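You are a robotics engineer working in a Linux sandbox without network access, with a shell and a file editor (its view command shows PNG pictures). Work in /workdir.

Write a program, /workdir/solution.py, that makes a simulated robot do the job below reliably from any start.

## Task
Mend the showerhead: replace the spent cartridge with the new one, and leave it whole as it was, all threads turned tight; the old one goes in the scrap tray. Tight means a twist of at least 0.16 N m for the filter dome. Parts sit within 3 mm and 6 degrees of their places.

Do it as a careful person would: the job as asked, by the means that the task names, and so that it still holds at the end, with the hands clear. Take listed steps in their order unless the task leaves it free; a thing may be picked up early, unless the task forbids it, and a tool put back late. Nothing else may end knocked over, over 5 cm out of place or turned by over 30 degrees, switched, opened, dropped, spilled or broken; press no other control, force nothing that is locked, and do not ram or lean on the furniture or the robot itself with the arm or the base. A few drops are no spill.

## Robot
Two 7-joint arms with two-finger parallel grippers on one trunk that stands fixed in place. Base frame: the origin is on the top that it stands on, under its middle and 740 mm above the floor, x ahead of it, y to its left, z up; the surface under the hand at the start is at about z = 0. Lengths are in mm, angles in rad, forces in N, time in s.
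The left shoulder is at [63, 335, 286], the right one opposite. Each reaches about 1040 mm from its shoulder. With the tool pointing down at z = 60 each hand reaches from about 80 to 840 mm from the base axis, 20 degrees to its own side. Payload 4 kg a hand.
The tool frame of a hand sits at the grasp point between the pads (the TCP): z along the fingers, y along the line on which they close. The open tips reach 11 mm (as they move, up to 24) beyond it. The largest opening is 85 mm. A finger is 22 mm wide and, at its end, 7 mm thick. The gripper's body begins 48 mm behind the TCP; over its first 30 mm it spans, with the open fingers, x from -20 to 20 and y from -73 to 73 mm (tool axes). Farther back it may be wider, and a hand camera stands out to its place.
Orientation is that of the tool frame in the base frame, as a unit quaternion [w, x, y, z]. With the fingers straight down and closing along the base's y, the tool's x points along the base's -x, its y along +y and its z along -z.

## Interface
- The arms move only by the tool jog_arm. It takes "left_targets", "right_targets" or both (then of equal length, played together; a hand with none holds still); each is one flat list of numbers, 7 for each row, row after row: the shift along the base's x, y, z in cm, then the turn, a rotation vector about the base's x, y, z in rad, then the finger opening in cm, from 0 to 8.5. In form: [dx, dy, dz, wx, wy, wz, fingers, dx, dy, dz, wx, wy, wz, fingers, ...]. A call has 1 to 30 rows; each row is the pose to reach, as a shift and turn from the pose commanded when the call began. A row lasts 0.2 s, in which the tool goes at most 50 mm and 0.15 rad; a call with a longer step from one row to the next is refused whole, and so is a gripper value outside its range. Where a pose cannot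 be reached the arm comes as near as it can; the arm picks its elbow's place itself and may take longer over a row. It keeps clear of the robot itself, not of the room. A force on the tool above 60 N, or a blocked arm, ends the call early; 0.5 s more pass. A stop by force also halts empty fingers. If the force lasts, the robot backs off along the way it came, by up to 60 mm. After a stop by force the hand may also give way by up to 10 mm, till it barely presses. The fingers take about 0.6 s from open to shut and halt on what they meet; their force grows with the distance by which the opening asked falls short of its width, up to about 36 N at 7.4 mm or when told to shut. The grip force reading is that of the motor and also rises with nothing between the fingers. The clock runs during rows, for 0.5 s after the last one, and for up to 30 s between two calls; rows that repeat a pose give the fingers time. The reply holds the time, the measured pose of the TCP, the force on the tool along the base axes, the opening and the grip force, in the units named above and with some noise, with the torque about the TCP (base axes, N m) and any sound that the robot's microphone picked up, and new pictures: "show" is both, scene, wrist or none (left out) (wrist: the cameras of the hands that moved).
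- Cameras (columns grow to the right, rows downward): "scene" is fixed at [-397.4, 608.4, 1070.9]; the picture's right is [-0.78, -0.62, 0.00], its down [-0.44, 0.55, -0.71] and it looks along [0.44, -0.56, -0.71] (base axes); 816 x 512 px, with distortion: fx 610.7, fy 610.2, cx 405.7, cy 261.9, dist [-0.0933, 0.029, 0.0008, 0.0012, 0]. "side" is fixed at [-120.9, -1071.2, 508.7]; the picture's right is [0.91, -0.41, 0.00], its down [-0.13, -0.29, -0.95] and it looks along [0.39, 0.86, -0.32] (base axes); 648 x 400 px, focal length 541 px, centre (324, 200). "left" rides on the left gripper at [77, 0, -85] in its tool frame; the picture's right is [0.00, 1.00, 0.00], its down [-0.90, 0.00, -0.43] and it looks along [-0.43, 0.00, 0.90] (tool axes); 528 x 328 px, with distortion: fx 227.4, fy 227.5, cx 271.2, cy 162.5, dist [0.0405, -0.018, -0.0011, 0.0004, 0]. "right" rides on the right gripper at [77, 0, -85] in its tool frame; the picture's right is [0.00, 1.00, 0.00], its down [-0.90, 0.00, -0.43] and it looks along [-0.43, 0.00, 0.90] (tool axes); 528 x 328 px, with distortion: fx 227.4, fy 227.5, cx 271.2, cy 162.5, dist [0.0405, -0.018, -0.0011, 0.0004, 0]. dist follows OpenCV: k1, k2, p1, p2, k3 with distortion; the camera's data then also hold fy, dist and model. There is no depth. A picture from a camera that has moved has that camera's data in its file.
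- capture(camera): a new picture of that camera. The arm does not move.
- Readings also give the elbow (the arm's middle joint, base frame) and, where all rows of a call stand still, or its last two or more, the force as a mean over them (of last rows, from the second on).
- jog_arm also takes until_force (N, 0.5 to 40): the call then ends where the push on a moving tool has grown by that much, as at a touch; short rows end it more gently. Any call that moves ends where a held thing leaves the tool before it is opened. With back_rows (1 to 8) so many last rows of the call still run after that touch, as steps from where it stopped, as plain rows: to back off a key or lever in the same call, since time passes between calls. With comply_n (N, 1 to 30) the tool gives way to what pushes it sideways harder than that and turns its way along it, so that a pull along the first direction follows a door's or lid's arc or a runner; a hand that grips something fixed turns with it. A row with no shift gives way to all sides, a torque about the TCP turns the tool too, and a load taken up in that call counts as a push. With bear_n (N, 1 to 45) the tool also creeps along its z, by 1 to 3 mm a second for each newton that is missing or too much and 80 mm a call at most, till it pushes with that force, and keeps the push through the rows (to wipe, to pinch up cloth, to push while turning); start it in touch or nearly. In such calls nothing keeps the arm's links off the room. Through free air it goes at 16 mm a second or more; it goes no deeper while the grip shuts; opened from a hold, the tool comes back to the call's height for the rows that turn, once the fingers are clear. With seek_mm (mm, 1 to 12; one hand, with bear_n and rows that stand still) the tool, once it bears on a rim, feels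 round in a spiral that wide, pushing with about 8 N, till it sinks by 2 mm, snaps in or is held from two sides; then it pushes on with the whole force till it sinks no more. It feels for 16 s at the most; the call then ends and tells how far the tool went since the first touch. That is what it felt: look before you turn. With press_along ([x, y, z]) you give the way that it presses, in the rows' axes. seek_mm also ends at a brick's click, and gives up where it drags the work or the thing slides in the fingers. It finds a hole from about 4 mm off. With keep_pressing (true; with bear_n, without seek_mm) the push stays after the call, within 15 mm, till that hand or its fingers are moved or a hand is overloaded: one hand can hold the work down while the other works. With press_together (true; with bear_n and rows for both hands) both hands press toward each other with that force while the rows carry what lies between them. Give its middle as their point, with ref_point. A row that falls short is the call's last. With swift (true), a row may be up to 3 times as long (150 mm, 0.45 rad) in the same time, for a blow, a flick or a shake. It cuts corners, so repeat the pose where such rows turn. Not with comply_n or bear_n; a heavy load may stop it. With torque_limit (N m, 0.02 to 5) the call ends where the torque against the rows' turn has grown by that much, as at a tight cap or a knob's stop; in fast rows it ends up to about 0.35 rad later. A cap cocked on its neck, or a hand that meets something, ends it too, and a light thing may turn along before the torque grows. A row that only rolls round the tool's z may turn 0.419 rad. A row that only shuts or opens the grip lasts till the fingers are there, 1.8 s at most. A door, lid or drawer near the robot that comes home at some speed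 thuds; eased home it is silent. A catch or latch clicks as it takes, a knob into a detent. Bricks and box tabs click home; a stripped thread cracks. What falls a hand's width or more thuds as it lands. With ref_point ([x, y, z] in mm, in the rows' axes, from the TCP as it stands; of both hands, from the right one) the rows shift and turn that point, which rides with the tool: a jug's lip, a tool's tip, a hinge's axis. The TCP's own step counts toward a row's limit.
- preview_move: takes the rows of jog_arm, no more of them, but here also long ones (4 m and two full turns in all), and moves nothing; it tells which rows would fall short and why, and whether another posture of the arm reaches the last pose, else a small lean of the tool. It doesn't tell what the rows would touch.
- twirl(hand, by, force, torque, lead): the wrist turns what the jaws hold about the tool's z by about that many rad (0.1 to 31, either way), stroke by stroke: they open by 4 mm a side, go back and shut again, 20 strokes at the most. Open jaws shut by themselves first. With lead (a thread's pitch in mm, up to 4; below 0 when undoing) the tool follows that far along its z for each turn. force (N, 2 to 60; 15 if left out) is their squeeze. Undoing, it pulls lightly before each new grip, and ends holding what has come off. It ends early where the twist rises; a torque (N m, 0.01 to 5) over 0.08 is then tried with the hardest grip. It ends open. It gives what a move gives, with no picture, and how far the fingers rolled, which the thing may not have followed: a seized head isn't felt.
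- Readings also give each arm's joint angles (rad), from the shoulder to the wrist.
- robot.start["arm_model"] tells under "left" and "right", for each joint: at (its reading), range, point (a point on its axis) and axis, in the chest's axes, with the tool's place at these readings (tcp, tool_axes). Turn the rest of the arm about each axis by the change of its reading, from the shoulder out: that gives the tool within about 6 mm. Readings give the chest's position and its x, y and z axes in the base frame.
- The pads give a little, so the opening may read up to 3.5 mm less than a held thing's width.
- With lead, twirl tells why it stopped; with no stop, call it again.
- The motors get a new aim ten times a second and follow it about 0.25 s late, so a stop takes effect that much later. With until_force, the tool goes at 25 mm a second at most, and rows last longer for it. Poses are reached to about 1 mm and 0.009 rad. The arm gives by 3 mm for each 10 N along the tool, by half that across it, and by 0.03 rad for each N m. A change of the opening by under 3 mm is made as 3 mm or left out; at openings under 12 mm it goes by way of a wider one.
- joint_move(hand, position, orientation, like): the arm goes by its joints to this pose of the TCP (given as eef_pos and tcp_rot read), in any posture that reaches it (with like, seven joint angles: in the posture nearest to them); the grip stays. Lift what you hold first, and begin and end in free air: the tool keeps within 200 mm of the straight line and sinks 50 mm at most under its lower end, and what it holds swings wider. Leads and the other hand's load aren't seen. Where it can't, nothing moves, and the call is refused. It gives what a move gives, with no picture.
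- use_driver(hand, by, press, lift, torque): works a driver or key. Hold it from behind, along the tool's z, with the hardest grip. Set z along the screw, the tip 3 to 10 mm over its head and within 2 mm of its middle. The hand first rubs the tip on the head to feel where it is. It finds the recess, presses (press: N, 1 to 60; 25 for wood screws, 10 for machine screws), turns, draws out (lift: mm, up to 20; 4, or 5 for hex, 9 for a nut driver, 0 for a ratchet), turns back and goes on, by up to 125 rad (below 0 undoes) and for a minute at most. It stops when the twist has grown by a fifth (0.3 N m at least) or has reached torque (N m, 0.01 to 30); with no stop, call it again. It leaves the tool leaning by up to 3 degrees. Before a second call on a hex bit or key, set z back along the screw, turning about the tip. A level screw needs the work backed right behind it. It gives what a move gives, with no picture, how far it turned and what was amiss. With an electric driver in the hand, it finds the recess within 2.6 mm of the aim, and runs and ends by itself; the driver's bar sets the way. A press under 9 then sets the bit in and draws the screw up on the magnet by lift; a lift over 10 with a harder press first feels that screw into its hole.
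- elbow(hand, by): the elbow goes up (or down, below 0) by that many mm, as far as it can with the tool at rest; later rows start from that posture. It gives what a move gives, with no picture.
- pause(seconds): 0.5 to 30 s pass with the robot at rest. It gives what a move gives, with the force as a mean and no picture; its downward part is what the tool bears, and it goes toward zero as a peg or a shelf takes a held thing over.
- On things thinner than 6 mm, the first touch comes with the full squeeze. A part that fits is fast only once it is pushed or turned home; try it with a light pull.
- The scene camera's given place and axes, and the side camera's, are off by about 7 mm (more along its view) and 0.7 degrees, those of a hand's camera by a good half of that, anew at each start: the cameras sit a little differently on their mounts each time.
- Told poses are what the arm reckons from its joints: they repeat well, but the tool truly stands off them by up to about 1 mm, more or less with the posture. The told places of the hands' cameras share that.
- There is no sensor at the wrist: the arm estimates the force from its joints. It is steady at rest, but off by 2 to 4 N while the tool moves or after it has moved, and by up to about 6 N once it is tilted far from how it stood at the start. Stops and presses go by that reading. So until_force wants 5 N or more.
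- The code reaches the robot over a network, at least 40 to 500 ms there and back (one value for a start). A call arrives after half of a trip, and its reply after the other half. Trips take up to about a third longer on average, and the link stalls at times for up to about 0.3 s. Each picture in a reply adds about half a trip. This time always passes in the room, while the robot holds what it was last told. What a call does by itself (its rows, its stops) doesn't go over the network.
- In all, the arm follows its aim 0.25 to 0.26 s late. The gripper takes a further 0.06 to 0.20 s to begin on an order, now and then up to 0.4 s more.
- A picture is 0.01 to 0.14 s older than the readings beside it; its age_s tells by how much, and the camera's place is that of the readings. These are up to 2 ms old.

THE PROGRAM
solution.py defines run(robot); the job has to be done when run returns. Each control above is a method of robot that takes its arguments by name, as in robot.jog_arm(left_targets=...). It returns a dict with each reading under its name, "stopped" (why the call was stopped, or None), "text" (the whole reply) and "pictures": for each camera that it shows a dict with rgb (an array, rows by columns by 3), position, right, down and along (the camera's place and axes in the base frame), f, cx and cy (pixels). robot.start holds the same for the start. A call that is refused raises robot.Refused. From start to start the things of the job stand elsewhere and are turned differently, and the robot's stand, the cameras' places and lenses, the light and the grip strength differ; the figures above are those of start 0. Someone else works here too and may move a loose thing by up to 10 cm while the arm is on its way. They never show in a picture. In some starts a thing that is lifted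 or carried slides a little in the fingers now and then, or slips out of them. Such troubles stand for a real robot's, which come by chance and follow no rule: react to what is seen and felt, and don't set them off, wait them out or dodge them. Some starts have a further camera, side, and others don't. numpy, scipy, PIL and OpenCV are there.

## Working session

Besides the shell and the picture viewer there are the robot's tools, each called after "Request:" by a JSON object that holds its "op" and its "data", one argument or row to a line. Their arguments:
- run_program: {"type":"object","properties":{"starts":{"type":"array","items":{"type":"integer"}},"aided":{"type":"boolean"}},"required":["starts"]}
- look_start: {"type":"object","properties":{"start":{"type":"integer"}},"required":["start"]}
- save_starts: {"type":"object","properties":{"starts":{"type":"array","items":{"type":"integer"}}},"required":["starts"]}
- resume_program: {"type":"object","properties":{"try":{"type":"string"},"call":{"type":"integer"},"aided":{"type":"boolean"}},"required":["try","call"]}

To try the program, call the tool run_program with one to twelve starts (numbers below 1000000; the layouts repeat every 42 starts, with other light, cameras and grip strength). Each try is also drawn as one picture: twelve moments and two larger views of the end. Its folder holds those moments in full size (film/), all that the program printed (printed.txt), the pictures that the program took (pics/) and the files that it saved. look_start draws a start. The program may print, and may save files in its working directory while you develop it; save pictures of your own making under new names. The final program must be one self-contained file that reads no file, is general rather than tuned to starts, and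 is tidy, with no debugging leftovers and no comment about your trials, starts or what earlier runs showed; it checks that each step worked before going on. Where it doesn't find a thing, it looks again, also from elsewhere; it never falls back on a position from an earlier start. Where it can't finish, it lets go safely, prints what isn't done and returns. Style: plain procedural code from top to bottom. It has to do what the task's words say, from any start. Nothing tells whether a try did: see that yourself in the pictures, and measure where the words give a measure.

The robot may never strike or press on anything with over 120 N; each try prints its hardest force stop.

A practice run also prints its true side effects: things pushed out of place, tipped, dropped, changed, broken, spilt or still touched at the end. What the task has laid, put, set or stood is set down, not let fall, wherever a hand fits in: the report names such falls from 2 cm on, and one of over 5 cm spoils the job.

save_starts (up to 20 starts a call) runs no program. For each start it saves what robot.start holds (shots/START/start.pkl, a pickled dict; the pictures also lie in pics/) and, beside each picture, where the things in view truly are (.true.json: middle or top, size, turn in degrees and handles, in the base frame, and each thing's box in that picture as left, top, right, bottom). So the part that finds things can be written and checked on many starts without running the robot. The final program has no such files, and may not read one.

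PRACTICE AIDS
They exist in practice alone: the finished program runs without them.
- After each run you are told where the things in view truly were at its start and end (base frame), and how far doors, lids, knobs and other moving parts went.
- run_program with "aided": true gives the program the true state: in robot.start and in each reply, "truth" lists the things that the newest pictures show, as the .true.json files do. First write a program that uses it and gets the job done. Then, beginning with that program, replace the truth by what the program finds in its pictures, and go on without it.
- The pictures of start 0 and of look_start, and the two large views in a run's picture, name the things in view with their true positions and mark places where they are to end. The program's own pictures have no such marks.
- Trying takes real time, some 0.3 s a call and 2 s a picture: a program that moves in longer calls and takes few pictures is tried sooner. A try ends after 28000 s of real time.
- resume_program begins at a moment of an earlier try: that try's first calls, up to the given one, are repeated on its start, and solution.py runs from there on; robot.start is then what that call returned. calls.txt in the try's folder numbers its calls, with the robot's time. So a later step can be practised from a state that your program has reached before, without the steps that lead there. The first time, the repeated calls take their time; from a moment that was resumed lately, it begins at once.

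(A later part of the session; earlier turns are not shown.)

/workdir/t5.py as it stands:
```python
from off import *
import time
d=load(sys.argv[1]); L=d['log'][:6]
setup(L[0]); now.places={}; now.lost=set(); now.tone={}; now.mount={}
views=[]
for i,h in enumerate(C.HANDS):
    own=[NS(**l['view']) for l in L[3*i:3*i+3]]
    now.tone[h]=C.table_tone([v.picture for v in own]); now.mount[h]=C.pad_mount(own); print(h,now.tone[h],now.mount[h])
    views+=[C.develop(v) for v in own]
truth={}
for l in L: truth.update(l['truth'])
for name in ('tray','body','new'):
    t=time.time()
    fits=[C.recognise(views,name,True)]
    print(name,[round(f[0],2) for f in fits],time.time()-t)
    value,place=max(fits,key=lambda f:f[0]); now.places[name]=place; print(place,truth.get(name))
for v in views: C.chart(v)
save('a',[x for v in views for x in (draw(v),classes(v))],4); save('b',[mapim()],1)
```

```bash
cd /workdir; ls runs/021_start52; wc runs/021_start52/log.txt; grep -v '^\[.*\]   jog_' runs/021_start52/log.txt | cut -c1-260 | head -150
```

```text
calls.txt
film
film.png
log.pkl
log.txt
pics
printed.txt
solution.py
  2513  47932 264428 runs/021_start52/log.txt
[   0.0] > survey
[  10.9]   join l 0  [300.2  163.9  360.4   -0.61   0.  ] w 85.3 F [-1.4, 0.8, -0.9] Mz 0.03 
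[  15.3] > pad_mount
[  15.3] < pad_mount [  7.8   4.8 -13.6   0.    0.    0. ] 0.3s
[  25.0]   join r 0  [ 354.1  -246.2   359.8     0.28    0.  ] w 85.3 F [-1.9, -0.2, 0.1] Mz -0.09 
[  29.4] > pad_mount
[  29.4] < pad_mount [-0.8  3.4 -1.4  0.   0.   0. ] 0.3s
[  29.4] < survey ({'tray': [260.8, 157.5, 15.0, -1.7, 0.0], 'body': [203.5, -0.5, 31.0, 0.0, 0.0], 'new': [177.2, -158.2, 33.0, 0.0, 0.0]}, set()) 2.9s
[  29.4] > unscrew
[  29.4] > straddle
[  29.4] > park right
[  39.6]   join r 0  [ 205.2  -581.    359.8    -1.05   -0.01] w 85.3 F [-1.4, -1.0, 1.5] Mz -0.35 
[  39.6] < park None 0.0s
[  45.4] OBS#6 l body body[203.8, -0.8, 31.0, 0.0, 0.0] err[0.8, 1.2] tilt0 tray[262.2, 164.2, 15.0, -1.7, 0.0] err[1.2, 6.2] tilt0 lost  stack ['spent', 'cap', 'dome'] 0.2s
[  48.9] OBS#7 l body body[203.4, -2.2, 31.0, 0.0, 0.0] err[0.4, -0.2] tilt0 new[178.5, -164.0, 33.0, 0.0, 0.0] err[1.5, -2.0] tilt0 lost  stack ['spent', 'cap', 'dome'] 0.2s
[  55.7] OBS#8 l body body[202.0, -0.8, 31.0, 0.0, 0.0] err[-1.0, 1.2] tilt0 new[177.8, -161.1, 33.0, 0.0, 0.0] err[0.8, 0.9] tilt0 lost  stack ['spent', 'cap', 'dome'] 0.2s
[  59.2] OBS#9 l body body[205.0, -1.5, 31.0, 0.0, 0.0] err[2.0, 0.5] tilt0 tray[262.2, 162.0, 15.0, -1.7, 0.0] err[1.2, 4.0] tilt0 lost  stack ['spent', 'cap', 'dome'] 0.2s
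[  59.2] > fit_mount
[  59.2] < fit_mount (True, array([  6.82,   2.75, -14.08]), array([-0.41,  0.43,  0.09]), array([202.68,  -1.56,  31.  ,   0.  ,   0.  ])) 0.1s
[  61.1] OBS#10 l body body[202.7, -1.7, 31.0, 0.0, 0.0] err[-0.3, 0.3] tilt0 tray[260.8, 163.5, 15.0, -1.7, 0.0] err[-0.2, 5.5] tilt0 lost  stack ['spent', 'cap', 'dome'] 0.2s
[  61.1] < straddle [np.float64(-2.6648350320191563), np.float64(0.3351649679808437)] 1.1s
[  61.1] > grip_dome -2.6648350320191563
[  72.4] < grip_dome 134.9 0.0s
[  82.6] > grip_dome -2.6648350320191563
[  88.9] < grip_dome 135.9 0.0s
[  98.6] > grip_dome -2.6648350320191563
[ 105.3] < grip_dome 137.1 0.0s
[ 115.8] > grip_dome -2.6648350320191563
[ 122.8] < grip_dome 137.9 0.0s
[ 133.0] > grip_dome -2.6648350320191563
[ 140.3] < grip_dome 139.0 0.0s
[ 150.5] > grip_dome -2.6648350320191563
[ 157.9] < grip_dome 139.9 0.0s
[ 167.4] < unscrew None 1.2s
[ 167.4] > plan_move dome table
[ 167.4] < plan_move namespace(hand='left', grasp=array([203.2 ,  -2.6 ,  93.25,  -0.79,   0.  ]), rise=np.float64(79.75), pitch=0, goal='table') 0.1s
[ 167.4] > take dome
[ 170.0] OBS#11 l body body[203.1, -2.5, 31.0, 0.0, 0.0] err[0.1, -0.5] tilt0 new[177.6, -163.5, 33.0, 0.0, 0.0] err[0.6, -1.5] tilt0 tray[260.8, 162.8, 15.0, -1.7, 0.0] err[-0.2, 4.8] tilt0 lost  stack ['spent', 'cap', 'dome'] 0.2s
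[ 170.0] > shows_seated dome
[ 170.0] < shows_seated True 0.0s
[ 175.2] OBS#12 l None body[203.3, -2.0, 31.0, 0.0, 0.0] err[0.3, -0.0] tilt0 lost  stack ['spent', 'cap', 'dome'] 0.1s
[ 180.1] < take True 0.3s
[ 180.1] > set_down table
[ 183.1] OBS#14 l table  lost  stack ['spent', 'cap'] 0.1s
[ 192.5] OBS#15 l dome dome[280.4, -250.6, 41.5, 0.0, 0.0] err[-0.6, 0.4] tilt0 new[176.1, -161.6, 33.0, 0.0, 0.0] err[-0.9, 0.4] tilt0 lost  stack ['spent', 'cap'] 0.2s
[ 192.5] < set_down None 0.4s
[ 192.5] > plan_move cap table
[ 192.5] < plan_move namespace(hand='left', grasp=array([203.44,  -1.93, 109.  ,  -0.79,   0.  ]), rise=45, pitch=0, goal='table') 0.1s
[ 192.5] > take cap
[ 196.1] OBS#16 l body body[203.4, -2.3, 31.0, 0.0, 0.0] err[0.4, -0.3] tilt0 new[177.6, -163.5, 33.0, 0.0, 0.0] err[0.6, -1.5] tilt0 tray[261.5, 162.8, 15.0, -1.7, 0.0] err[0.5, 4.8] tilt0 lost  stack ['spent', 'cap'] 0.2s
[ 196.1] > shows_seated cap
[ 196.1] < shows_seated True 0.0s
[ 200.0] OBS#17 l None body[203.3, -1.9, 31.0, 0.0, 0.0] err[0.3, 0.1] tilt0 tray[261.5, 163.5, 15.0, -1.7, 0.0] err[0.5, 5.5] tilt0 lost  stack ['spent', 'cap'] 0.1s
[ 204.7] < take True 0.3s
[ 204.7] > set_down table
[ 207.4] OBS#19 l table new[178.3, -160.5, 33.0, 0.0, 0.0] err[1.3, 1.5] tilt0 lost  stack ['spent'] 0.1s
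[ 216.3] OBS#20 l cap cap[60.1, -149.8, 7.5, 0.0, 0.0] err[0.1, 0.2] tilt0 new[178.3, -160.7, 33.0, 0.0, 0.0] err[1.3, 1.3] tilt0 lost  stack ['spent'] 0.1s
[ 216.3] < set_down None 0.3s
[ 216.3] > plan_move spent tray
[ 216.3] < plan_move namespace(hand='left', grasp=array([203.29,  -2.06,  87.  ,  -1.05,   0.  ]), rise=45, pitch=0, goal='tray') 0.1s
[ 216.3] > take spent
[ 219.4] OBS#21 l body body[203.7, -1.9, 31.0, 0.0, 0.0] err[0.7, 0.1] tilt0 cap[60.5, -152.1, 7.5, 0.0, 0.0] err[0.5, -2.1] tilt0 lost  stack ['spent'] 0.1s
[ 219.4] > shows_seated spent
[ 219.4] < shows_seated True 0.0s
[ 223.3] OBS#22 l None body[203.6, -1.7, 31.0, 0.0, 0.0] err[0.6, 0.3] tilt0 lost  stack ['spent'] 0.1s
[ 228.7] < take True 0.3s
[ 228.7] > set_down tray
[ 230.9] OBS#24 l tray tray[261.5, 157.5, 15.0, -1.7, 0.0] err[0.5, -0.5] tilt0 lost  stack [] 0.2s
[ 240.9] OBS#25 l spent spent[261.8, 156.7, 37.5, 0.0, 0.0] err[-0.2, -0.3] tilt0 tray[261.5, 157.5, 15.0, -1.7, 0.0] err[0.5, -0.5] tilt0 lost  stack [] 0.2s
[ 240.9] < set_down None 0.4s
[ 240.9] > plan_move new body
[ 240.9] < plan_move namespace(hand='left', grasp=array([ 178.28, -160.71,   58.  ,   -1.05,    0.  ]), rise=45, pitch=0, goal='body') 0.0s
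[ 240.9] > take new
[ 244.9] OBS#26 l new cap[59.2, -150.4, 7.5, 0.0, 0.0] err[-0.8, -0.4] tilt0 new[177.1, -161.5, 33.0, 0.0, 0.0] err[0.1, 0.5] tilt0 lost  stack [] 0.2s
[ 248.8] OBS#27 l None new[176.8, -161.4, 33.0, 0.0, 0.0] err[-0.2, 0.6] tilt0 lost  stack [] 0.1s
[ 252.1] < take True 0.3s
[ 252.1] > insert
[ 254.2] OBS#28 l body body[212.2, -8.3, 31.0, 0.0, 0.0] err[0.2, -0.3] tilt0 cap[60.3, -152.4, 7.5, 0.0, 0.0] err[0.3, -2.4] tilt0 lost  stack [] 0.1s
[ 255.9] OBS#29 l body body[211.9, -7.9, 31.0, 0.0, 0.0] err[-0.1, 0.1] tilt0 cap[59.8, -152.5, 7.5, 0.0, 0.0] err[-0.2, -2.5] tilt0 lost  stack [] 0.1s
[ 255.9] > slide_in_fingers
[ 255.9] < slide_in_fingers 0 0.0s
[ 273.2] OBS#31 l body body[211.9, -7.8, 31.0, 0.0, 0.0] err[-0.1, 0.2] tilt0 cap[59.9, -152.4, 7.5, 0.0, 0.0] err[-0.1, -2.4] tilt0 lost {'new'} stack ['new'] 0.1s
[ 273.2] > shows_seated new
[ 273.2] < shows_seated True 0.0s
[ 273.2] < insert None 0.5s
[ 273.2] > plan_move cap body
[ 273.2] < plan_move namespace(hand='left', grasp=array([  59.9 , -152.44,   25.5 ,   -1.05,    0.  ]), rise=45, pitch=0, goal='body') 0.0s
[ 273.2] > take cap
[ 276.5] OBS#32 l cap cap[59.9, -149.9, 7.5, 0.0, 0.0] err[-0.1, 0.1] tilt0 lost  stack ['new'] 0.1s
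[ 280.2] OBS#33 l None cap[59.7, -149.6, 7.5, 0.0, 0.0] err[-0.3, 0.4] tilt0 lost  stack ['new'] 0.1s
[ 284.1] < take True 0.2s
[ 284.1] > insert
[ 286.6] OBS#34 l body body[212.1, -7.8, 31.0, 0.0, 0.0] err[0.1, 0.2] tilt0 lost  stack ['new'] 0.1s
[ 286.6] > slide_in_fingers
[ 286.6] < slide_in_fingers 0.0 0.0s
[ 296.7] OBS#36 l body body[211.8, -7.6, 31.0, 0.0, 0.0] err[-0.2, 0.4] tilt0 tray[261.5, 164.2, 15.0, -1.7, 0.0] err[0.5, 6.2] tilt0 lost {'cap'} stack ['new', 'cap'] 0.1s
[ 296.7] > shows_seated cap
[ 296.7] < shows_seated True 0.0s
[ 296.7] < insert None 0.4s
[ 296.7] > tighten
[ 296.7] > plan_move dome body
[ 296.7] < plan_move namespace(hand='left', grasp=array([ 280.41, -250.58,   36.25,   -1.05,    0.  ]), rise=np.float64(79.75), pitch=0, goal='body') 0.0s
[ 296.7] > take dome
[ 300.2] OBS#37 l dome dome[280.1, -250.6, 41.5, 0.0, 0.0] err[-0.9, 0.4] tilt0 lost  stack ['new', 'cap'] 0.2s
[ 305.6] OBS#38 l None dome[278.6, -246.9, 41.5, 0.0, 0.0] err[-2.4, 4.1] tilt0 lost  stack ['new', 'cap'] 0.1s
[ 305.6] PRINT the dome is no longer between the fingers
[ 305.6] > recover
[ 308.2]   paus l 0 {'seconds': 1.5} [ 279.8  -250.3    36.4    -1.05   -0.01] w 78.3 F [0.6, -0.2, -2.4] Mz 0.02 
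[ 311.3] < recover None 0.0s
[ 311.3] > plan_move dome body
[ 311.3] < plan_move namespace(hand='left', grasp=array([ 278.6 , -246.85,   36.25,   -1.05,    0.  ]), rise=np.float64(79.75), pitch=0, goal='body') 0.0s
[ 311.3] > take dome
[ 312.8] OBS#39 l dome dome[280.5, -250.6, 41.5, 0.0, 0.0] err[-0.5, 0.4] tilt0 lost  stack ['new', 'cap'] 0.2s
[ 318.1] OBS#40 l None dome[279.0, -247.6, 41.5, 0.0, 0.0] err[-2.0, 3.4] tilt0 lost  stack ['new', 'cap'] 0.1s
[ 321.9] < take True 0.3s
[ 321.9] > insert
[ 324.6] OBS#41 l body body[211.7, -7.9, 31.0, 0.0, 0.0] err[-0.3, 0.1] tilt0 lost  stack ['new', 'cap'] 0.2s
[ 324.6] > slide_in_fingers
[ 324.6] < slide_in_fingers 0.0 0.0s
[ 336.8] OBS#43 l body body[212.6, -7.9, 31.0, 0.0, 0.0] err[0.6, 0.1] tilt0 tray[261.5, 165.0, 15.0, -1.7, 0.0] err[0.5, 7.0] tilt0 lost {'dome'} stack ['new', 'cap', 'dome'] 0.2s
[ 336.8] > shows_seated dome
[ 336.8] < shows_seated True 0.0s
[ 336.8] < insert None 0.4s
[ 336.8] > straddle
[ 338.7] OBS#44 l body body[212.4, -7.9, 31.0, 0.0, 0.0] err[0.4, 0.1] tilt0 lost  stack ['new', 'cap', 'dome'] 0.2s
[ 338.7] < straddle [np.float64(-2.6470251354605376), np.float64(0.35297486453946236)] 0.2s
[ 338.7] > grip_dome 0.35297486453946236
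[ 349.1] < grip_dome 140.2 0.0s
[ 356.4] > grip_dome -0.6470251354605376
[ 361.1] < grip_dome 139.8 0.0s
[ 364.4]   paus l 0 {'seconds': 0.7} [212.8   -8.3   91.7   -0.64  -0.01] w 54.3 F [-1.8, 6.8, 23.1] Mz 0.05 
[ 372.7] PRINT the left arm fell short: out of reach
[ 372.7] > recover
[ 374.9]   paus l 0 {'seconds': 1.5} [211.8   -7.7   97.7   -0.94  -0.  ] w 75.9 F [-1.1, 0.0, -5.2] Mz 0.15 
[ 377.7] < recover None 0.0s
[ 377.7] > tighten
[ 377.7] > straddle
[ 378.8] OBS#45 l body body[212.6, -8.1, 31.0, 0.0, 0.0] err[0.6, -0.1] tilt0 lost  stack ['new', 'cap', 'dome'] 0.2s
[ 378.8] < straddle [np.float64(-2.647512557274242), np.float64(0.3524874427257578)] 0.2s
[ 378.8] > grip_dome 0.3524874427257578
[ 389.2] < grip_dome 139.7 0.0s
[ 402.3] > grip_dome 0.3524874427257578
[ 409.1] < grip_dome 138.7 0.0s
[ 417.7] > grip_dome -0.6475125572742422
[ 422.6] < grip_dome 138.3 0.0s
[ 425.9]   paus l 0 {'seconds': 0.7} [212.1   -7.7   90.3   -0.65  -0.  ] w 55.1 F [-2.4, 8.1, 21.4] Mz 0.1 
[ 433.8] PRINT the left arm fell short: out of reach
[ 433.8] > recover
[ 436.0]   paus l 0 {'seconds': 1.5} [212.    -7.1   96.7   -0.94   0.01] w 76.4 F [0.9, 0.8, -4.9] Mz -0.01 
[ 438.8] < recover None 0.0s
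```

View /workdir/runs/021_start52/film.png

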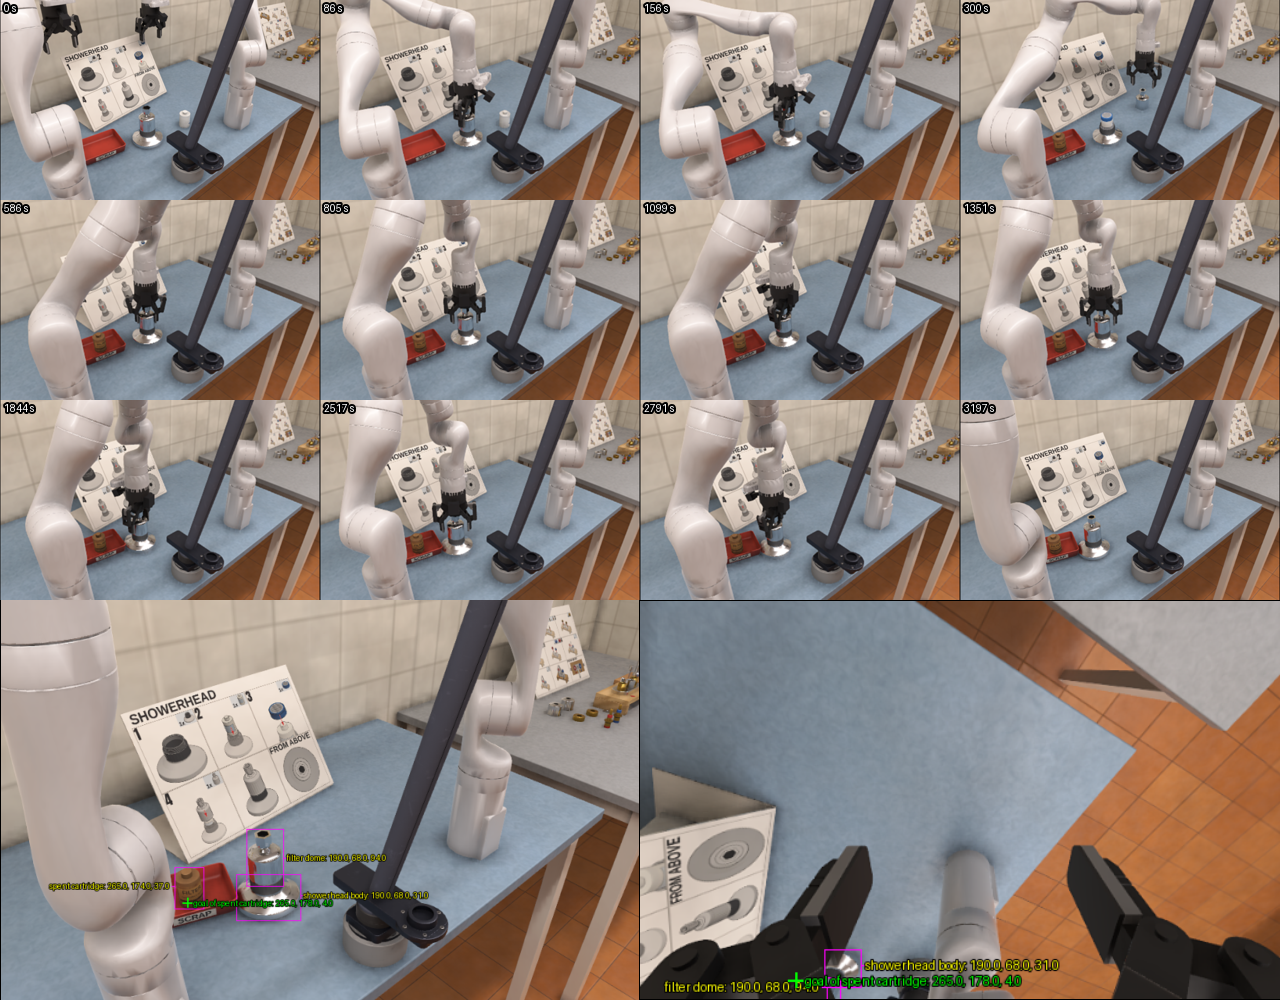

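```bash
cd /workdir && awk -F'[][]' '{t=$2+0} (t>60 && t<100) || (t>250 && t<275) || (t>336 && t<470)' runs/021_start52/log.txt | cut -c1-250
```

```text
[  61.1]   jog_ l 3  [202.9   -1.7  166.9   -1.16   0.  ] w 76.4 F [-1.8, 2.1, -1.1] Mz 0.22 
[  61.1] OBS#10 l body body[202.7, -1.7, 31.0, 0.0, 0.0] err[-0.3, 0.3] tilt0 tray[260.8, 163.5, 15.0, -1.7, 0.0] err[-0.2, 5.5] tilt0 lost  stack ['spent', 'cap', 'dome'] 0.2s
[  61.1] < straddle [np.float64(-2.6648350320191563), np.float64(0.3351649679808437)] 1.1s
[  61.1] > grip_dome -2.6648350320191563
[  63.9]   jog_ l 4  [203.1   -2.   167.3   -2.66  -0.  ] w 76.4 F [1.4, 1.9, -2.7] Mz 0.08 
[  66.8]   jog_ l 11 {'until_force': 10} [202.4   -1.7  116.5   -2.66   0.01] w 76.4 F [-0.9, 2.5, -0.4] Mz 0.16 
[  68.0]   jog_ l 3 {'until_force': 10} [202.8   -1.6  104.8   -2.67   0.  ] w 76.4 F [-1.3, 1.2, -0.9] Mz 0.2 
[  70.4]   jog_ l 8 {'until_force': 6} [202.3   -1.    86.9   -2.67  -0.  ] w 76.4 F [0.0, 1.4, 1.1] Mz -0.1 stopped in row 8 (left hand): the force on the tool changed by as much
[  72.4]   jog_ l 3  [202.6   -1.9   87.2   -2.67  -0.  ] w 55.6 F [0.6, 0.1, 0.1] Mz -0.03 
[  72.4] < grip_dome 134.9 0.0s
[  74.1]   jog_ l 5 {'bear_n': 16, 'keep_pressing': True} [202.6   -2.    87.1   -2.67  -0.  ] w 55.6 F [0.0, 3.7, 15.7] Mz -0.05 
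[  79.2]   jog_ l 21 {'bear_n': 16} [202.9   -1.9   88.     0.33  -0.01] w 55.6 F [-1.4, 5.7, 17.1] Mz 0.15 
[  81.3]   jog_ l 3  [202.9   -1.7   88.     0.33  -0.01] w 75.9 F [-0.1, 1.9, -0.9] Mz 0.08 
[  82.6]   jog_ l 3  [202.9   -1.8   96.7    0.33  -0.01] w 75.9 F [-0.1, 1.3, -3.5] Mz 0.0 
[  82.6] > grip_dome -2.6648350320191563
[  85.7]   jog_ l 8  [203.    -2.2   96.4   -2.67  -0.01] w 75.9 F [0.2, 1.2, -1.1] Mz 0.23 
[  87.4]   jog_ l 5 {'until_force': 6} [202.4   -1.5   87.9   -2.66  -0.  ] w 75.9 F [0.8, 2.4, -0.2] Mz 0.13 stopped in row 5 (left hand): the force on the tool changed by as much
[  88.9]   jog_ l 3  [202.6   -2.    88.    -2.66   0.01] w 55.9 F [0.9, 0.4, -0.1] Mz 0.28 
[  88.9] < grip_dome 135.9 0.0s
[  90.6]   jog_ l 5 {'bear_n': 16, 'keep_pressing': True} [202.5   -2.    87.8   -2.66   0.01] w 55.9 F [-0.4, 4.6, 15.1] Mz 0.26 
[  95.6]   jog_ l 20 {'bear_n': 16} [203.2   -2.1   88.9    0.33   0.01] w 55.9 F [1.1, 3.5, 16.3] Mz -0.09 
[  97.5]   jog_ l 3  [203.    -1.8   89.1    0.33   0.01] w 75.9 F [-0.6, 1.3, -0.9] Mz -0.06 
[  98.6]   jog_ l 2  [203.    -1.3   98.2    0.33   0.  ] w 76.4 F [-0.2, 0.7, -3.1] Mz 0.04 
[  98.6] > grip_dome -2.6648350320191563
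[ 250.8]   jog_ l 3  [ 177.3  -161.1    58.2    -1.05   -0.  ] w 40.8 F [-0.7, 2.6, -1.4] Mz 0.06 
[ 252.1]   jog_ l 3  [ 177.3  -160.8    82.4    -1.05   -0.  ] w 40.8 F [0.2, 0.6, -4.1] Mz 0.25 
[ 252.1] < take True 0.3s
[ 252.1] > insert
[ 254.2]   jog_ l 6  [202.8   -0.5  146.6   -1.05  -0.01] w 40.8 F [-0.9, 1.8, -2.6] Mz -0.06 
[ 254.2] OBS#28 l body body[212.2, -8.3, 31.0, 0.0, 0.0] err[0.2, -0.3] tilt0 cap[60.3, -152.4, 7.5, 0.0, 0.0] err[0.3, -2.4] tilt0 lost  stack [] 0.1s
[ 255.9]   jog_ l 1  [212.5   -8.1  146.4   -1.04   0.  ] w 40.8 F [-0.4, 2.3, -2.7] Mz -0.01 
[ 255.9] OBS#29 l body body[211.9, -7.9, 31.0, 0.0, 0.0] err[-0.1, 0.1] tilt0 cap[59.8, -152.5, 7.5, 0.0, 0.0] err[-0.2, -2.5] tilt0 lost  stack [] 0.1s
[ 255.9] > slide_in_fingers
[ 255.9] < slide_in_fingers 0 0.0s
[ 257.8]   jog_ l 4 {'until_force': 6} [211.    -7.6  133.1   -1.04  -0.01] w 40.8 F [1.2, 0.4, -2.0] Mz 0.07 
[ 259.1]   jog_ l 3 {'until_force': 6} [212.    -7.1  124.5   -1.05  -0.  ] w 40.8 F [-1.3, 1.3, -1.0] Mz 0.07 
[ 261.4]   jog_ l 15 {'until_force': 6} [211.7   -7.5  112.3   -1.05  -0.  ] w 40.8 F [-0.3, 1.9, -5.1] Mz 0.11 stopped in row 6 (left hand): the force on the tool changed by as much
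[ 267.2]   jog_ l 3 {'bear_n': 8, 'seek_mm': 5} [211.9   -7.1   86.4   -1.04  -0.01] w 40.8 F [0.9, 1.8, -0.4] Mz 0.05 stopped in row 3 (left hand): it sank and bears again, or is held from the left tool went since the first touch: [0.1, 0.8, -23.7]
[ 268.6]   jog_ l 3 {'until_force': 6} [211.5   -7.7   86.    -1.04  -0.  ] w 40.8 F [0.3, 2.0, -1.1] Mz 0.11 stopped in row 3 (left hand): the force on the tool changed by as much
[ 270.3]   jog_ l 3  [211.5   -7.7   86.    -1.04  -0.  ] w 57.5 F [0.6, 1.9, -1.1] Mz 0.11 
[ 271.6]   jog_ l 3  [211.4   -7.7  131.9   -1.04  -0.01] w 57.5 F [-0.4, 1.8, -3.0] Mz 0.03 
[ 273.2]   jog_ l 3  [212.    -7.3  131.5   -1.04  -0.01] w 85.3 F [0.4, 2.6, -2.7] Mz -0.08 
[ 273.2] OBS#31 l body body[211.9, -7.8, 31.0, 0.0, 0.0] err[-0.1, 0.2] tilt0 cap[59.9, -152.4, 7.5, 0.0, 0.0] err[-0.1, -2.4] tilt0 lost {'new'} stack ['new'] 0.1s
[ 273.2] > shows_seated new
[ 273.2] < shows_seated True 0.0s
[ 273.2] < insert None 0.5s
[ 273.2] > plan_move cap body
[ 273.2] < plan_move namespace(hand='left', grasp=array([  59.9 , -152.44,   25.5 ,   -1.05,    0.  ]), rise=45, pitch=0, goal='body') 0.0s
[ 273.2] > take cap
[ 336.8]   jog_ l 3  [212.3   -8.2  173.6   -1.05  -0.  ] w 84.8 F [-0.8, -0.1, -3.1] Mz -0.07 
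[ 336.8] OBS#43 l body body[212.6, -7.9, 31.0, 0.0, 0.0] err[0.6, 0.1] tilt0 tray[261.5, 165.0, 15.0, -1.7, 0.0] err[0.5, 7.0] tilt0 lost {'dome'} stack ['new', 'cap', 'dome'] 0.2s
[ 336.8] > shows_seated dome
[ 336.8] < shows_seated True 0.0s
[ 336.8] < insert None 0.4s
[ 336.8] > straddle
[ 338.7]   jog_ l 1  [212.7   -8.   166.2   -1.15  -0.  ] w 75.9 F [0.4, 1.5, -0.9] Mz 0.07 
[ 338.7] OBS#44 l body body[212.4, -7.9, 31.0, 0.0, 0.0] err[0.4, 0.1] tilt0 lost  stack ['new', 'cap', 'dome'] 0.2s
[ 338.7] < straddle [np.float64(-2.6470251354605376), np.float64(0.35297486453946236)] 0.2s
[ 338.7] > grip_dome 0.35297486453946236
[ 341.4]   jog_ l 4  [212.    -8.5  166.8    0.35   0.  ] w 75.9 F [1.1, 1.1, -3.6] Mz 0.08 
[ 344.1]   jog_ l 10 {'until_force': 10} [212.3   -7.6  116.3    0.35   0.  ] w 75.9 F [-0.4, 0.1, -2.7] Mz 0.08 
[ 345.4]   jog_ l 3 {'until_force': 10} [212.8   -8.2  105.8    0.36   0.  ] w 75.9 F [-0.5, 0.6, -0.7] Mz 0.07 
[ 347.4]   jog_ l 8 {'until_force': 6} [212.9   -8.1   92.2    0.35  -0.  ] w 75.9 F [0.7, 0.1, 0.1] Mz 0.06 stopped in row 6 (left hand): the force on the tool changed by as much
[ 349.1]   jog_ l 3  [212.8   -7.6   92.3    0.35  -0.  ] w 55.6 F [0.1, 2.3, -1.4] Mz -0.03 
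[ 349.1] < grip_dome 140.2 0.0s
[ 350.8]   jog_ l 5 {'bear_n': 16, 'keep_pressing': True} [212.8   -7.7   92.1    0.35  -0.01] w 55.6 F [-1.3, 5.0, 14.7] Mz -0.02 
[ 353.6]   jog_ l 25 {'bear_n': 16, 'torque_limit': 0.22} [212.7   -8.    91.9   -0.32  -0.01] w 55.6 F [0.1, 2.2, -1.9] Mz 0.09 stopped in row 7 (left hand): the torque grew by the amount asked; the
[ 355.3]   jog_ l 3  [212.7   -8.1   92.    -0.32  -0.01] w 75.9 F [0.9, 1.0, -2.3] Mz 0.1 
[ 356.4]   jog_ l 2  [212.3   -7.9  107.7   -0.32  -0.01] w 75.9 F [0.2, 0.6, -5.4] Mz -0.02 
[ 356.4] > grip_dome -0.6470251354605376
[ 357.3]   jog_ l 1  [213.2   -8.1  108.1   -0.64  -0.01] w 75.9 F [2.5, 1.5, -2.3] Mz -0.06 
[ 359.4]   jog_ l 9 {'until_force': 6} [211.9   -7.6   91.8   -0.64  -0.  ] w 75.9 F [0.5, 1.6, -0.4] Mz -0.04 stopped in row 7 (left hand): the force on the tool changed by as much
[ 361.1]   jog_ l 3  [212.8   -8.2   92.    -0.64  -0.  ] w 54.3 F [0.1, 1.4, -1.8] Mz 0.0 
[ 361.1] < grip_dome 139.8 0.0s
[ 363.0]   jog_ l 6 {'bear_n': 22, 'keep_pressing': True} [212.8   -8.3   91.8   -0.64  -0.01] w 54.3 F [-1.7, 6.9, 23.2] Mz 0.06 
[ 364.4]   paus l 0 {'seconds': 0.7} [212.8   -8.3   91.7   -0.64  -0.01] w 54.3 F [-1.8, 6.8, 23.1] Mz 0.05 
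[ 369.8]   jog_ l 21 {'bear_n': 22, 'torque_limit': 0.42, 'keep_pressing': True} [212.7   -8.6   91.6   -0.94  -0.01] w 54.3 F [1.7, 5.4, 23.3] Mz 0.02 
[ 371.4]   jog_ l 3  [212.8   -9.1   91.5   -0.95  -0.01] w 75.9 F [-0.8, 5.3, 23.0] Mz 0.02 
[ 372.7]   jog_ l 3  [211.8   -7.5   97.6   -0.94  -0.  ] w 75.9 F [-1.2, 0.1, -5.2] Mz 0.16 
[ 372.7] PRINT the left arm fell short: out of reach
[ 372.7] > recover
[ 374.9]   paus l 0 {'seconds': 1.5} [211.8   -7.7   97.7   -0.94  -0.  ] w 75.9 F [-1.1, 0.0, -5.2] Mz 0.15 
[ 376.4]   jog_ l 3  [211.8   -7.7   97.7   -0.94  -0.  ] w 84.8 F [-1.2, 0.0, -5.3] Mz 0.14 
[ 377.7]   jog_ l 3  [212.    -7.5  173.4   -0.94  -0.  ] w 84.8 F [0.4, -0.6, -4.2] Mz -0.05 
[ 377.7] < recover None 0.0s
[ 377.7] > tighten
[ 377.7] > straddle
[ 378.8]   jog_ l 2  [212.9   -8.7  166.6   -1.15   0.  ] w 75.9 F [-0.4, 0.5, -1.8] Mz -0.16 
[ 378.8] OBS#45 l body body[212.6, -8.1, 31.0, 0.0, 0.0] err[0.6, -0.1] tilt0 lost  stack ['new', 'cap', 'dome'] 0.2s
[ 378.8] < straddle [np.float64(-2.647512557274242), np.float64(0.3524874427257578)] 0.2s
[ 378.8] > grip_dome 0.3524874427257578
[ 381.4]   jog_ l 4  [212.8   -9.1  166.5    0.36   0.01] w 75.9 F [0.0, 1.9, -2.1] Mz 0.09 
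[ 384.1]   jog_ l 10 {'until_force': 10} [212.6   -7.9  117.5    0.35  -0.  ] w 75.9 F [-0.7, 0.0, -1.2] Mz 0.18 
[ 385.4]   jog_ l 3 {'until_force': 10} [212.7   -8.   104.5    0.35  -0.  ] w 75.9 F [-0.3, 1.5, -0.1] Mz -0.05 
[ 387.5]   jog_ l 8 {'until_force': 6} [212.4   -7.5   91.7    0.36  -0.  ] w 75.9 F [-1.0, 1.7, 1.2] Mz 0.1 stopped in row 7 (left hand): the force on the tool changed by as much
[ 389.2]   jog_ l 3  [212.6   -7.9   91.7    0.35  -0.  ] w 55.9 F [-0.4, 0.7, -0.4] Mz 0.03 
[ 389.2] < grip_dome 139.7 0.0s
[ 390.9]   jog_ l 5 {'bear_n': 16, 'keep_pressing': True} [212.6   -7.9   91.6    0.35   0.  ] w 55.9 F [-1.8, 4.4, 14.4] Mz 0.03 
[ 398.7]   jog_ l 26 {'bear_n': 16, 'torque_limit': 0.22} [211.8   -8.8   90.6   -2.65   0.  ] w 55.9 F [-2.6, 4.2, 16.5] Mz 0.13 
[ 401.3]   jog_ l 3  [211.7   -8.6   90.7   -2.65  -0.  ] w 76.4 F [0.3, 1.5, -0.5] Mz 0.07 
[ 402.3]   jog_ l 2  [212.7   -7.7   99.    -2.65   0.  ] w 76.4 F [0.4, 0.1, -2.7] Mz -0.03 
[ 402.3] > grip_dome 0.3524874427257578
[ 405.2]   jog_ l 8  [212.6   -7.9   99.4    0.36   0.  ] w 76.4 F [0.4, -0.1, -2.6] Mz -0.04 
[ 406.9]   jog_ l 6 {'until_force': 6} [212.5   -8.3   90.7    0.35   0.  ] w 76.4 F [0.3, 2.0, -0.2] Mz 0.01 stopped in row 5 (left hand): the force on the tool changed by as much
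[ 409.1]   jog_ l 3  [212.3   -7.9   90.8    0.35   0.  ] w 55.6 F [1.3, 1.3, -1.9] Mz 0.01 
[ 409.1] < grip_dome 138.7 0.0s
[ 410.8]   jog_ l 5 {'bear_n': 16, 'keep_pressing': True} [212.4   -7.9   90.7    0.34   0.  ] w 55.6 F [-0.6, 5.0, 16.7] Mz -0.02 
[ 414.3]   jog_ l 25 {'bear_n': 16, 'torque_limit': 0.22} [212.3   -7.8   90.5   -0.48  -0.  ] w 55.6 F [0.1, 1.6, -1.8] Mz 0.12 stopped in row 9 (left hand): the torque grew by the amount asked; the
[ 416.4]   jog_ l 3  [212.3   -7.8   90.5   -0.48  -0.  ] w 76.7 F [0.1, 0.6, -1.6] Mz 0.11 
[ 417.7]   jog_ l 3  [211.9   -8.   106.4   -0.48  -0.  ] w 76.7 F [-1.3, 1.8, -3.5] Mz -0.05 
[ 417.7] > grip_dome -0.6475125572742422
[ 418.6]   jog_ l 1  [212.9   -8.4  106.1   -0.65  -0.  ] w 76.7 F [-0.2, 0.0, -5.0] Mz 0.09 
[ 420.9]   jog_ l 9 {'until_force': 6} [211.6   -7.9   90.3   -0.65  -0.  ] w 76.7 F [-0.6, 2.2, -0.5] Mz 0.04 stopped in row 8 (left hand): the force on the tool changed by as much
[ 422.6]   jog_ l 3  [212.    -7.5   90.6   -0.65  -0.  ] w 55.1 F [0.0, 3.0, -1.7] Mz 0.09 
[ 422.6] < grip_dome 138.3 0.0s
[ 424.5]   jog_ l 6 {'bear_n': 22, 'keep_pressing': True} [212.1   -7.6   90.3   -0.65  -0.  ] w 55.1 F [-2.3, 8.2, 21.3] Mz 0.09 
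[ 425.9]   paus l 0 {'seconds': 0.7} [212.1   -7.7   90.3   -0.65  -0.  ] w 55.1 F [-2.4, 8.1, 21.4] Mz 0.1 
[ 430.8]   jog_ l 21 {'bear_n': 22, 'torque_limit': 0.42, 'keep_pressing': True} [212.3   -7.8   90.2   -0.94  -0.  ] w 55.1 F [-2.3, 5.8, 23.5] Mz 0.14 
[ 432.4]   jog_ l 3  [212.6   -8.5   90.2   -0.94  -0.01] w 76.4 F [-2.8, 5.8, 21.8] Mz 0.07 
[ 433.8]   jog_ l 3  [211.9   -7.1   95.9   -0.94   0.01] w 76.4 F [0.4, 0.3, -4.1] Mz 0.09 
[ 433.8] PRINT the left arm fell short: out of reach
[ 433.8] > recover
[ 436.0]   paus l 0 {'seconds': 1.5} [212.    -7.1   96.7   -0.94   0.01] w 76.4 F [0.9, 0.8, -4.9] Mz -0.01 
[ 437.4]   jog_ l 3  [212.    -7.2   96.6   -0.95   0.01] w 85.3 F [0.8, 1.5, -3.7] Mz -0.15 
[ 438.8]   jog_ l 3  [211.5   -7.1  172.3   -0.95   0.01] w 85.3 F [-1.4, 0.6, -3.9] Mz 0.05 
[ 438.8] < recover None 0.0s
[ 438.8] > tighten
[ 438.8] > straddle
[ 439.9]   jog_ l 2  [212.6   -8.4  165.9   -1.15   0.  ] w 76.4 F [1.5, 0.8, -2.7] Mz 0.1 
[ 439.9] OBS#46 l body body[212.7, -7.9, 31.0, 0.0, 0.0] err[-0.3, 0.1] tilt0 lost  stack ['new', 'cap', 'dome'] 0.2s
[ 439.9] < straddle [np.float64(-2.6476100070709254), np.float64(0.3523899929290746)] 0.2s
[ 439.9] > grip_dome 0.3523899929290746
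[ 442.6]   jog_ l 4  [212.4   -7.2  166.3    0.36  -0.  ] w 76.4 F [1.3, 0.1, -2.1] Mz 0.04 
[ 445.3]   jog_ l 10 {'until_force': 10} [213.1   -7.9  116.3    0.35   0.  ] w 76.4 F [0.3, 2.0, -0.6] Mz 0.12 
[ 446.6]   jog_ l 3 {'until_force': 10} [213.1   -8.3  105.3    0.35   0.  ] w 76.4 F [-0.4, 1.1, -1.1] Mz 0.1 
[ 448.7]   jog_ l 8 {'until_force': 6} [212.8   -8.3   90.3    0.35  -0.  ] w 76.4 F [0.2, 0.9, -0.3] Mz 0.12 stopped in row 7 (left hand): the force on the tool changed by as much
[ 450.9]   jog_ l 3  [212.6   -7.9   90.4    0.35  -0.  ] w 55.9 F [0.8, 1.7, -0.9] Mz -0.12 
[ 450.9] < grip_dome 138.3 0.0s
[ 452.6]   jog_ l 5 {'bear_n': 16, 'keep_pressing': True} [212.7   -8.    90.3    0.35  -0.  ] w 55.9 F [-1.3, 4.6, 14.6] Mz -0.13 
[ 455.0]   jog_ l 26 {'bear_n': 16, 'torque_limit': 0.22} [212.5   -7.9   90.3   -0.15  -0.  ] w 55.9 F [0.3, 1.4, -0.2] Mz 0.17 stopped in row 5 (left hand): the torque grew by the amount asked; the
[ 456.5]   jog_ l 3  [212.5   -7.9   90.2   -0.15  -0.  ] w 75.9 F [0.4, 0.7, -0.9] Mz 0.18 
[ 457.8]   jog_ l 3  [212.5   -7.9  106.4   -0.15  -0.  ] w 75.9 F [0.2, 1.0, -4.0] Mz 0.02 
[ 457.8] > grip_dome -0.6476100070709254
[ 458.9]   jog_ l 2  [212.6   -8.2  106.7   -0.65  -0.  ] w 75.9 F [1.2, 0.9, -4.8] Mz 0.04 
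[ 461.2]   jog_ l 9 {'until_force': 6} [212.5   -7.7   90.3   -0.64  -0.  ] w 75.9 F [0.4, 1.6, 0.2] Mz 0.01 stopped in row 8 (left hand): the force on the tool changed by as much
[ 462.9]   jog_ l 3  [212.6   -7.6   90.4   -0.64  -0.  ] w 55.9 F [0.9, 1.4, -0.8] Mz -0.05 
[ 462.9] < grip_dome 138.3 0.0s
[ 464.9]   jog_ l 6 {'bear_n': 22, 'keep_pressing': True} [212.7   -7.7   90.2   -0.64  -0.  ] w 55.9 F [-1.9, 5.8, 22.2] Mz -0.09 
[ 466.3]   paus l 0 {'seconds': 0.7} [212.7   -7.8   90.2   -0.64  -0.  ] w 55.9 F [-1.8, 5.7, 22.2] Mz -0.06 
```

```bash
cd /workdir && awk -F'[][]' '{t=$2+0} (t>560)' runs/021_start52/log.txt | grep -E 'torque_limit|paus|< grip_dome|PRINT' | cut -c1-200 | sed -e "s/'keep_pressing': True//; s/'torque_limit'/tl/; s/stopped in row/ST/; s/(left hand): the torque grew.*//" | awk 'NR<70 || NR>560'; tail -30 runs/021_start52/calls.txt | cut -c1-200
```

```text
[ 569.7] < grip_dome 135.7 0.0s
[ 576.7]   jog_ l 26 {'bear_n': 16, tl: 0.22} [213.2  -9.   87.3  -1.8  -0. ] w 55.1 F [1.8, 2.9, -0.7] Mz 0.02 ST 20 
[ 585.9] < grip_dome 135.2 0.0s
[ 589.2]   paus l 0 {'seconds': 0.7} [213.8   -9.4   86.9   -0.66  -0.  ] w 55.1 F [-4.6, 4.3, 21.7] Mz 0.0 
[ 595.9]   jog_ l 21 {'bear_n': 22, tl: 0.42, } [213.6  -8.8  86.8  -0.9  -0. ] w 55.1 F [0.6, 2.6, -1.5] Mz 0.07 ST 19 
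[ 604.4] < grip_dome 135.0 0.0s
[ 607.0]   jog_ l 26 {'bear_n': 16, tl: 0.22} [212.6   -8.4   87.     0.35   0.  ] w 55.9 F [-2.4, 1.2, -0.7] Mz 0.16 ST 2 
[ 615.7] < grip_dome 134.9 0.0s
[ 619.0]   paus l 0 {'seconds': 0.7} [212.6   -8.1   86.8   -0.64  -0.  ] w 55.6 F [-1.3, 5.3, 21.7] Mz 0.16 
[ 620.3]   jog_ l 21 {'bear_n': 22, tl: 0.42, } [212.4   -7.7   86.8   -0.64  -0.  ] w 55.6 F [-0.2, 0.7, -0.6] Mz 0.21 ST 3 
[ 628.2] < grip_dome 135.0 0.0s
[ 630.9]   jog_ l 25 {'bear_n': 16, tl: 0.22} [212.8   -6.4   87.     0.35   0.  ] w 55.9 F [-0.2, 2.3, 0.0] Mz 0.01 ST 2 
[ 639.4] < grip_dome 135.0 0.0s
[ 642.7]   paus l 0 {'seconds': 0.7} [212.1   -6.6   86.9   -0.64  -0.  ] w 55.6 F [-1.9, 6.0, 21.4] Mz 0.04 
[ 644.0]   jog_ l 21 {'bear_n': 22, tl: 0.42, } [211.9   -6.3   86.9   -0.64   0.  ] w 55.6 F [-0.5, 2.1, -0.6] Mz 0.13 ST 3 
[ 652.0] < grip_dome 135.0 0.0s
[ 654.7]   jog_ l 26 {'bear_n': 16, tl: 0.22} [212.4   -6.4   86.9    0.35  -0.  ] w 55.9 F [2.6, 1.6, -1.1] Mz -0.01 ST 2 
[ 662.4] < grip_dome 135.0 0.0s
[ 665.7]   paus l 0 {'seconds': 0.7} [212.5   -5.8   86.8   -0.64  -0.  ] w 55.6 F [-1.7, 6.6, 23.4] Mz 0.0 
[ 666.9]   jog_ l 21 {'bear_n': 22, tl: 0.42, } [212.1   -5.4   86.9   -0.64  -0.  ] w 55.6 F [-0.1, 0.4, -1.2] Mz 0.04 ST 3 
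[ 675.0] < grip_dome 135.2 0.0s
[ 677.7]   jog_ l 25 {'bear_n': 16, tl: 0.22} [213.4   -5.7   86.9    0.34   0.  ] w 55.9 F [-1.1, 2.9, -0.4] Mz -0.01 ST 2 
[ 686.1] < grip_dome 135.0 0.0s
[ 689.5]   paus l 0 {'seconds': 0.7} [213.3   -5.7   86.9   -0.64   0.01] w 55.6 F [-1.8, 5.3, 22.6] Mz 0.1 
[ 691.0]   jog_ l 21 {'bear_n': 22, tl: 0.42, } [213.1   -5.3   86.9   -0.65   0.01] w 55.6 F [1.1, 0.8, -2.6] Mz 0.11 ST 3 
[ 699.2] < grip_dome 134.9 0.0s
[ 701.9]   jog_ l 26 {'bear_n': 16, tl: 0.22} [212.9   -4.1   87.     0.35  -0.  ] w 55.9 F [-2.5, 3.8, 0.2] Mz 0.07 ST 2 
[ 710.7] < grip_dome 134.9 0.0s
[ 714.0]   paus l 0 {'seconds': 0.7} [213.2   -4.5   86.9   -0.64  -0.  ] w 55.6 F [-1.9, 5.6, 21.7] Mz 0.22 
[ 715.4]   jog_ l 21 {'bear_n': 22, tl: 0.42, } [212.9   -4.    86.9   -0.64  -0.  ] w 55.6 F [-0.1, 2.8, 0.6] Mz 0.24 ST 4 
[ 723.3] < grip_dome 135.0 0.0s
[ 725.9]   jog_ l 26 {'bear_n': 16, tl: 0.22} [212.8   -3.2   86.9    0.35   0.  ] w 55.9 F [0.0, 2.5, -1.3] Mz -0.14 ST 2 
[ 734.9] < grip_dome 135.0 0.0s
[ 738.2]   paus l 0 {'seconds': 0.7} [212.3   -3.5   86.8   -0.64  -0.  ] w 55.6 F [-3.2, 6.9, 21.7] Mz 0.14 
[ 739.5]   jog_ l 20 {'bear_n': 22, tl: 0.42, } [212.2   -3.    86.9   -0.64  -0.  ] w 55.6 F [-0.9, 3.6, -0.4] Mz 0.33 ST 3 
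[ 747.4] < grip_dome 135.2 0.0s
[ 750.0]   jog_ l 25 {'bear_n': 16, tl: 0.22} [212.7   -2.7   87.1    0.34  -0.  ] w 55.9 F [0.1, 1.8, -0.2] Mz 0.09 ST 2 
[ 758.9] < grip_dome 135.0 0.0s
[ 762.1]   paus l 0 {'seconds': 0.7} [212.6   -2.6   86.9   -0.64  -0.  ] w 55.6 F [-1.4, 7.4, 22.2] Mz 0.17 
[ 763.4]   jog_ l 20 {'bear_n': 22, tl: 0.42, } [212.3   -2.1   86.9   -0.64  -0.  ] w 55.6 F [0.6, 1.7, -1.5] Mz 0.21 ST 3 
[ 771.5] < grip_dome 135.0 0.0s
[ 774.2]   jog_ l 25 {'bear_n': 16, tl: 0.22} [211.5   -1.2   86.8    0.35   0.  ] w 55.9 F [-3.3, 1.5, -1.2] Mz -0.05 ST 2 
[ 782.5] < grip_dome 135.1 0.0s
[ 785.8]   paus l 0 {'seconds': 0.7} [210.8   -0.8   87.    -0.64  -0.  ] w 55.6 F [-1.6, 4.9, 20.6] Mz 0.03 
[ 787.1]   jog_ l 21 {'bear_n': 22, tl: 0.42, } [210.6   -0.5   87.    -0.64  -0.  ] w 55.6 F [-0.5, 2.9, -1.0] Mz 0.13 ST 3 
[ 795.3] < grip_dome 135.1 0.0s
[ 797.9]   jog_ l 25 {'bear_n': 16, tl: 0.22} [210.5   -0.5   87.1    0.35   0.  ] w 55.9 F [-1.1, 2.8, 0.4] Mz -0.11 ST 2 
[ 806.5] < grip_dome 135.0 0.0s
[ 809.8]   paus l 0 {'seconds': 0.7} [210.1   -0.    86.9   -0.64   0.  ] w 55.6 F [-0.2, 6.7, 22.2] Mz 0.08 
[ 811.0]   jog_ l 21 {'bear_n': 22, tl: 0.42, } [209.6    0.4   86.9   -0.65   0.  ] w 55.6 F [-0.4, 3.9, -0.9] Mz 0.12 ST 3 
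[ 818.9] < grip_dome 135.1 0.0s
[ 821.6]   jog_ l 26 {'bear_n': 16, tl: 0.22} [210.2    0.5   86.9    0.35   0.  ] w 55.9 F [0.7, 2.0, -0.6] Mz 0.05 ST 2 
[ 830.3] < grip_dome 135.0 0.0s
[ 833.6]   paus l 0 {'seconds': 0.7} [210.4    0.7   87.    -0.64  -0.  ] w 55.6 F [0.6, 4.5, 21.4] Mz 0.01 
[ 834.9]   jog_ l 21 {'bear_n': 22, tl: 0.42, } [210.     1.    87.    -0.65  -0.  ] w 55.6 F [0.3, 1.8, 0.9] Mz 0.24 ST 3 
[ 842.8] < grip_dome 135.0 0.0s
[ 845.5]   jog_ l 25 {'bear_n': 16, tl: 0.22} [209.     0.9   86.7    0.35  -0.  ] w 55.9 F [-1.6, -0.5, -1.0] Mz -0.13 ST 2 
[ 853.8] < grip_dome 135.1 0.0s
[ 857.1]   paus l 0 {'seconds': 0.7} [209.3    1.2   87.    -0.63   0.  ] w 55.6 F [-0.8, 6.8, 21.7] Mz 0.09 
[ 858.3]   jog_ l 20 {'bear_n': 22, tl: 0.42, } [209.1    1.4   87.1   -0.64   0.  ] w 55.6 F [-0.4, 1.9, 0.7] Mz 0.25 ST 3 
[ 866.1] < grip_dome 143.1 0.0s
[ 886.0]   jog_ l 25 {'bear_n': 16, tl: 0.22} [212.1    1.4   92.     0.32   0.01] w 55.9 F [0.0, 0.8, -3.0] Mz -0.12 ST 2 
[ 894.7] < grip_dome 135.0 0.0s
[ 898.0]   paus l 0 {'seconds': 0.7} [211.9    2.1   86.9   -0.64   0.  ] w 55.6 F [-1.6, 4.1, 20.5] Mz -0.04 
[ 899.2]   jog_ l 20 {'bear_n': 22, tl: 0.42, } [211.8    2.4   86.9   -0.64   0.  ] w 55.6 F [0.4, 0.4, -0.8] Mz 0.09 ST 3 
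[ 907.3] < grip_dome 135.0 0.0s
[ 910.0]   jog_ l 25 {'bear_n': 16, tl: 0.22} [211.3    2.4   86.9    0.35  -0.  ] w 55.9 F [-0.6, 0.9, 0.4] Mz 0.01 ST 2 
[ 918.6] < grip_dome 135.0 0.0s
[ 921.9]   paus l 0 {'seconds': 0.7} [211.4    2.4   86.9   -0.65   0.  ] w 55.6 F [-1.3, 5.4, 22.4] Mz 0.18 
1952 3149.5 s jog_arm
1953 3150.8 s jog_arm
1954 3153.1 s jog_arm
1955 3155.0 s jog_arm
1956 3156.9 s jog_arm
1957 3158.3 s pause
1958 3159.5 s jog_arm
1959 3161.2 s jog_arm
1960 3162.3 s jog_arm
1961 3163.7 s jog_arm
1962 3165.8 s jog_arm
1963 3167.5 s jog_arm
1964 3169.2 s jog_arm
1965 3170.2 s jog_arm
1966 3171.9 s jog_arm
1967 3173.0 s jog_arm
1968 3174.3 s jog_arm
1969 3176.5 s jog_arm
1970 3178.2 s jog_arm
1971 3180.1 s jog_arm
1972 3181.4 s pause
1973 3182.7 s jog_arm
1974 3184.4 s jog_arm
1975 3185.5 s jog_arm
1976 3187.7 s pause
1977 3189.2 s jog_arm
1978 3190.5 s jog_arm
1979 3190.7 s preview_move
1980 3193.6 s jog_arm
1981 3196.7 s joint_move
```

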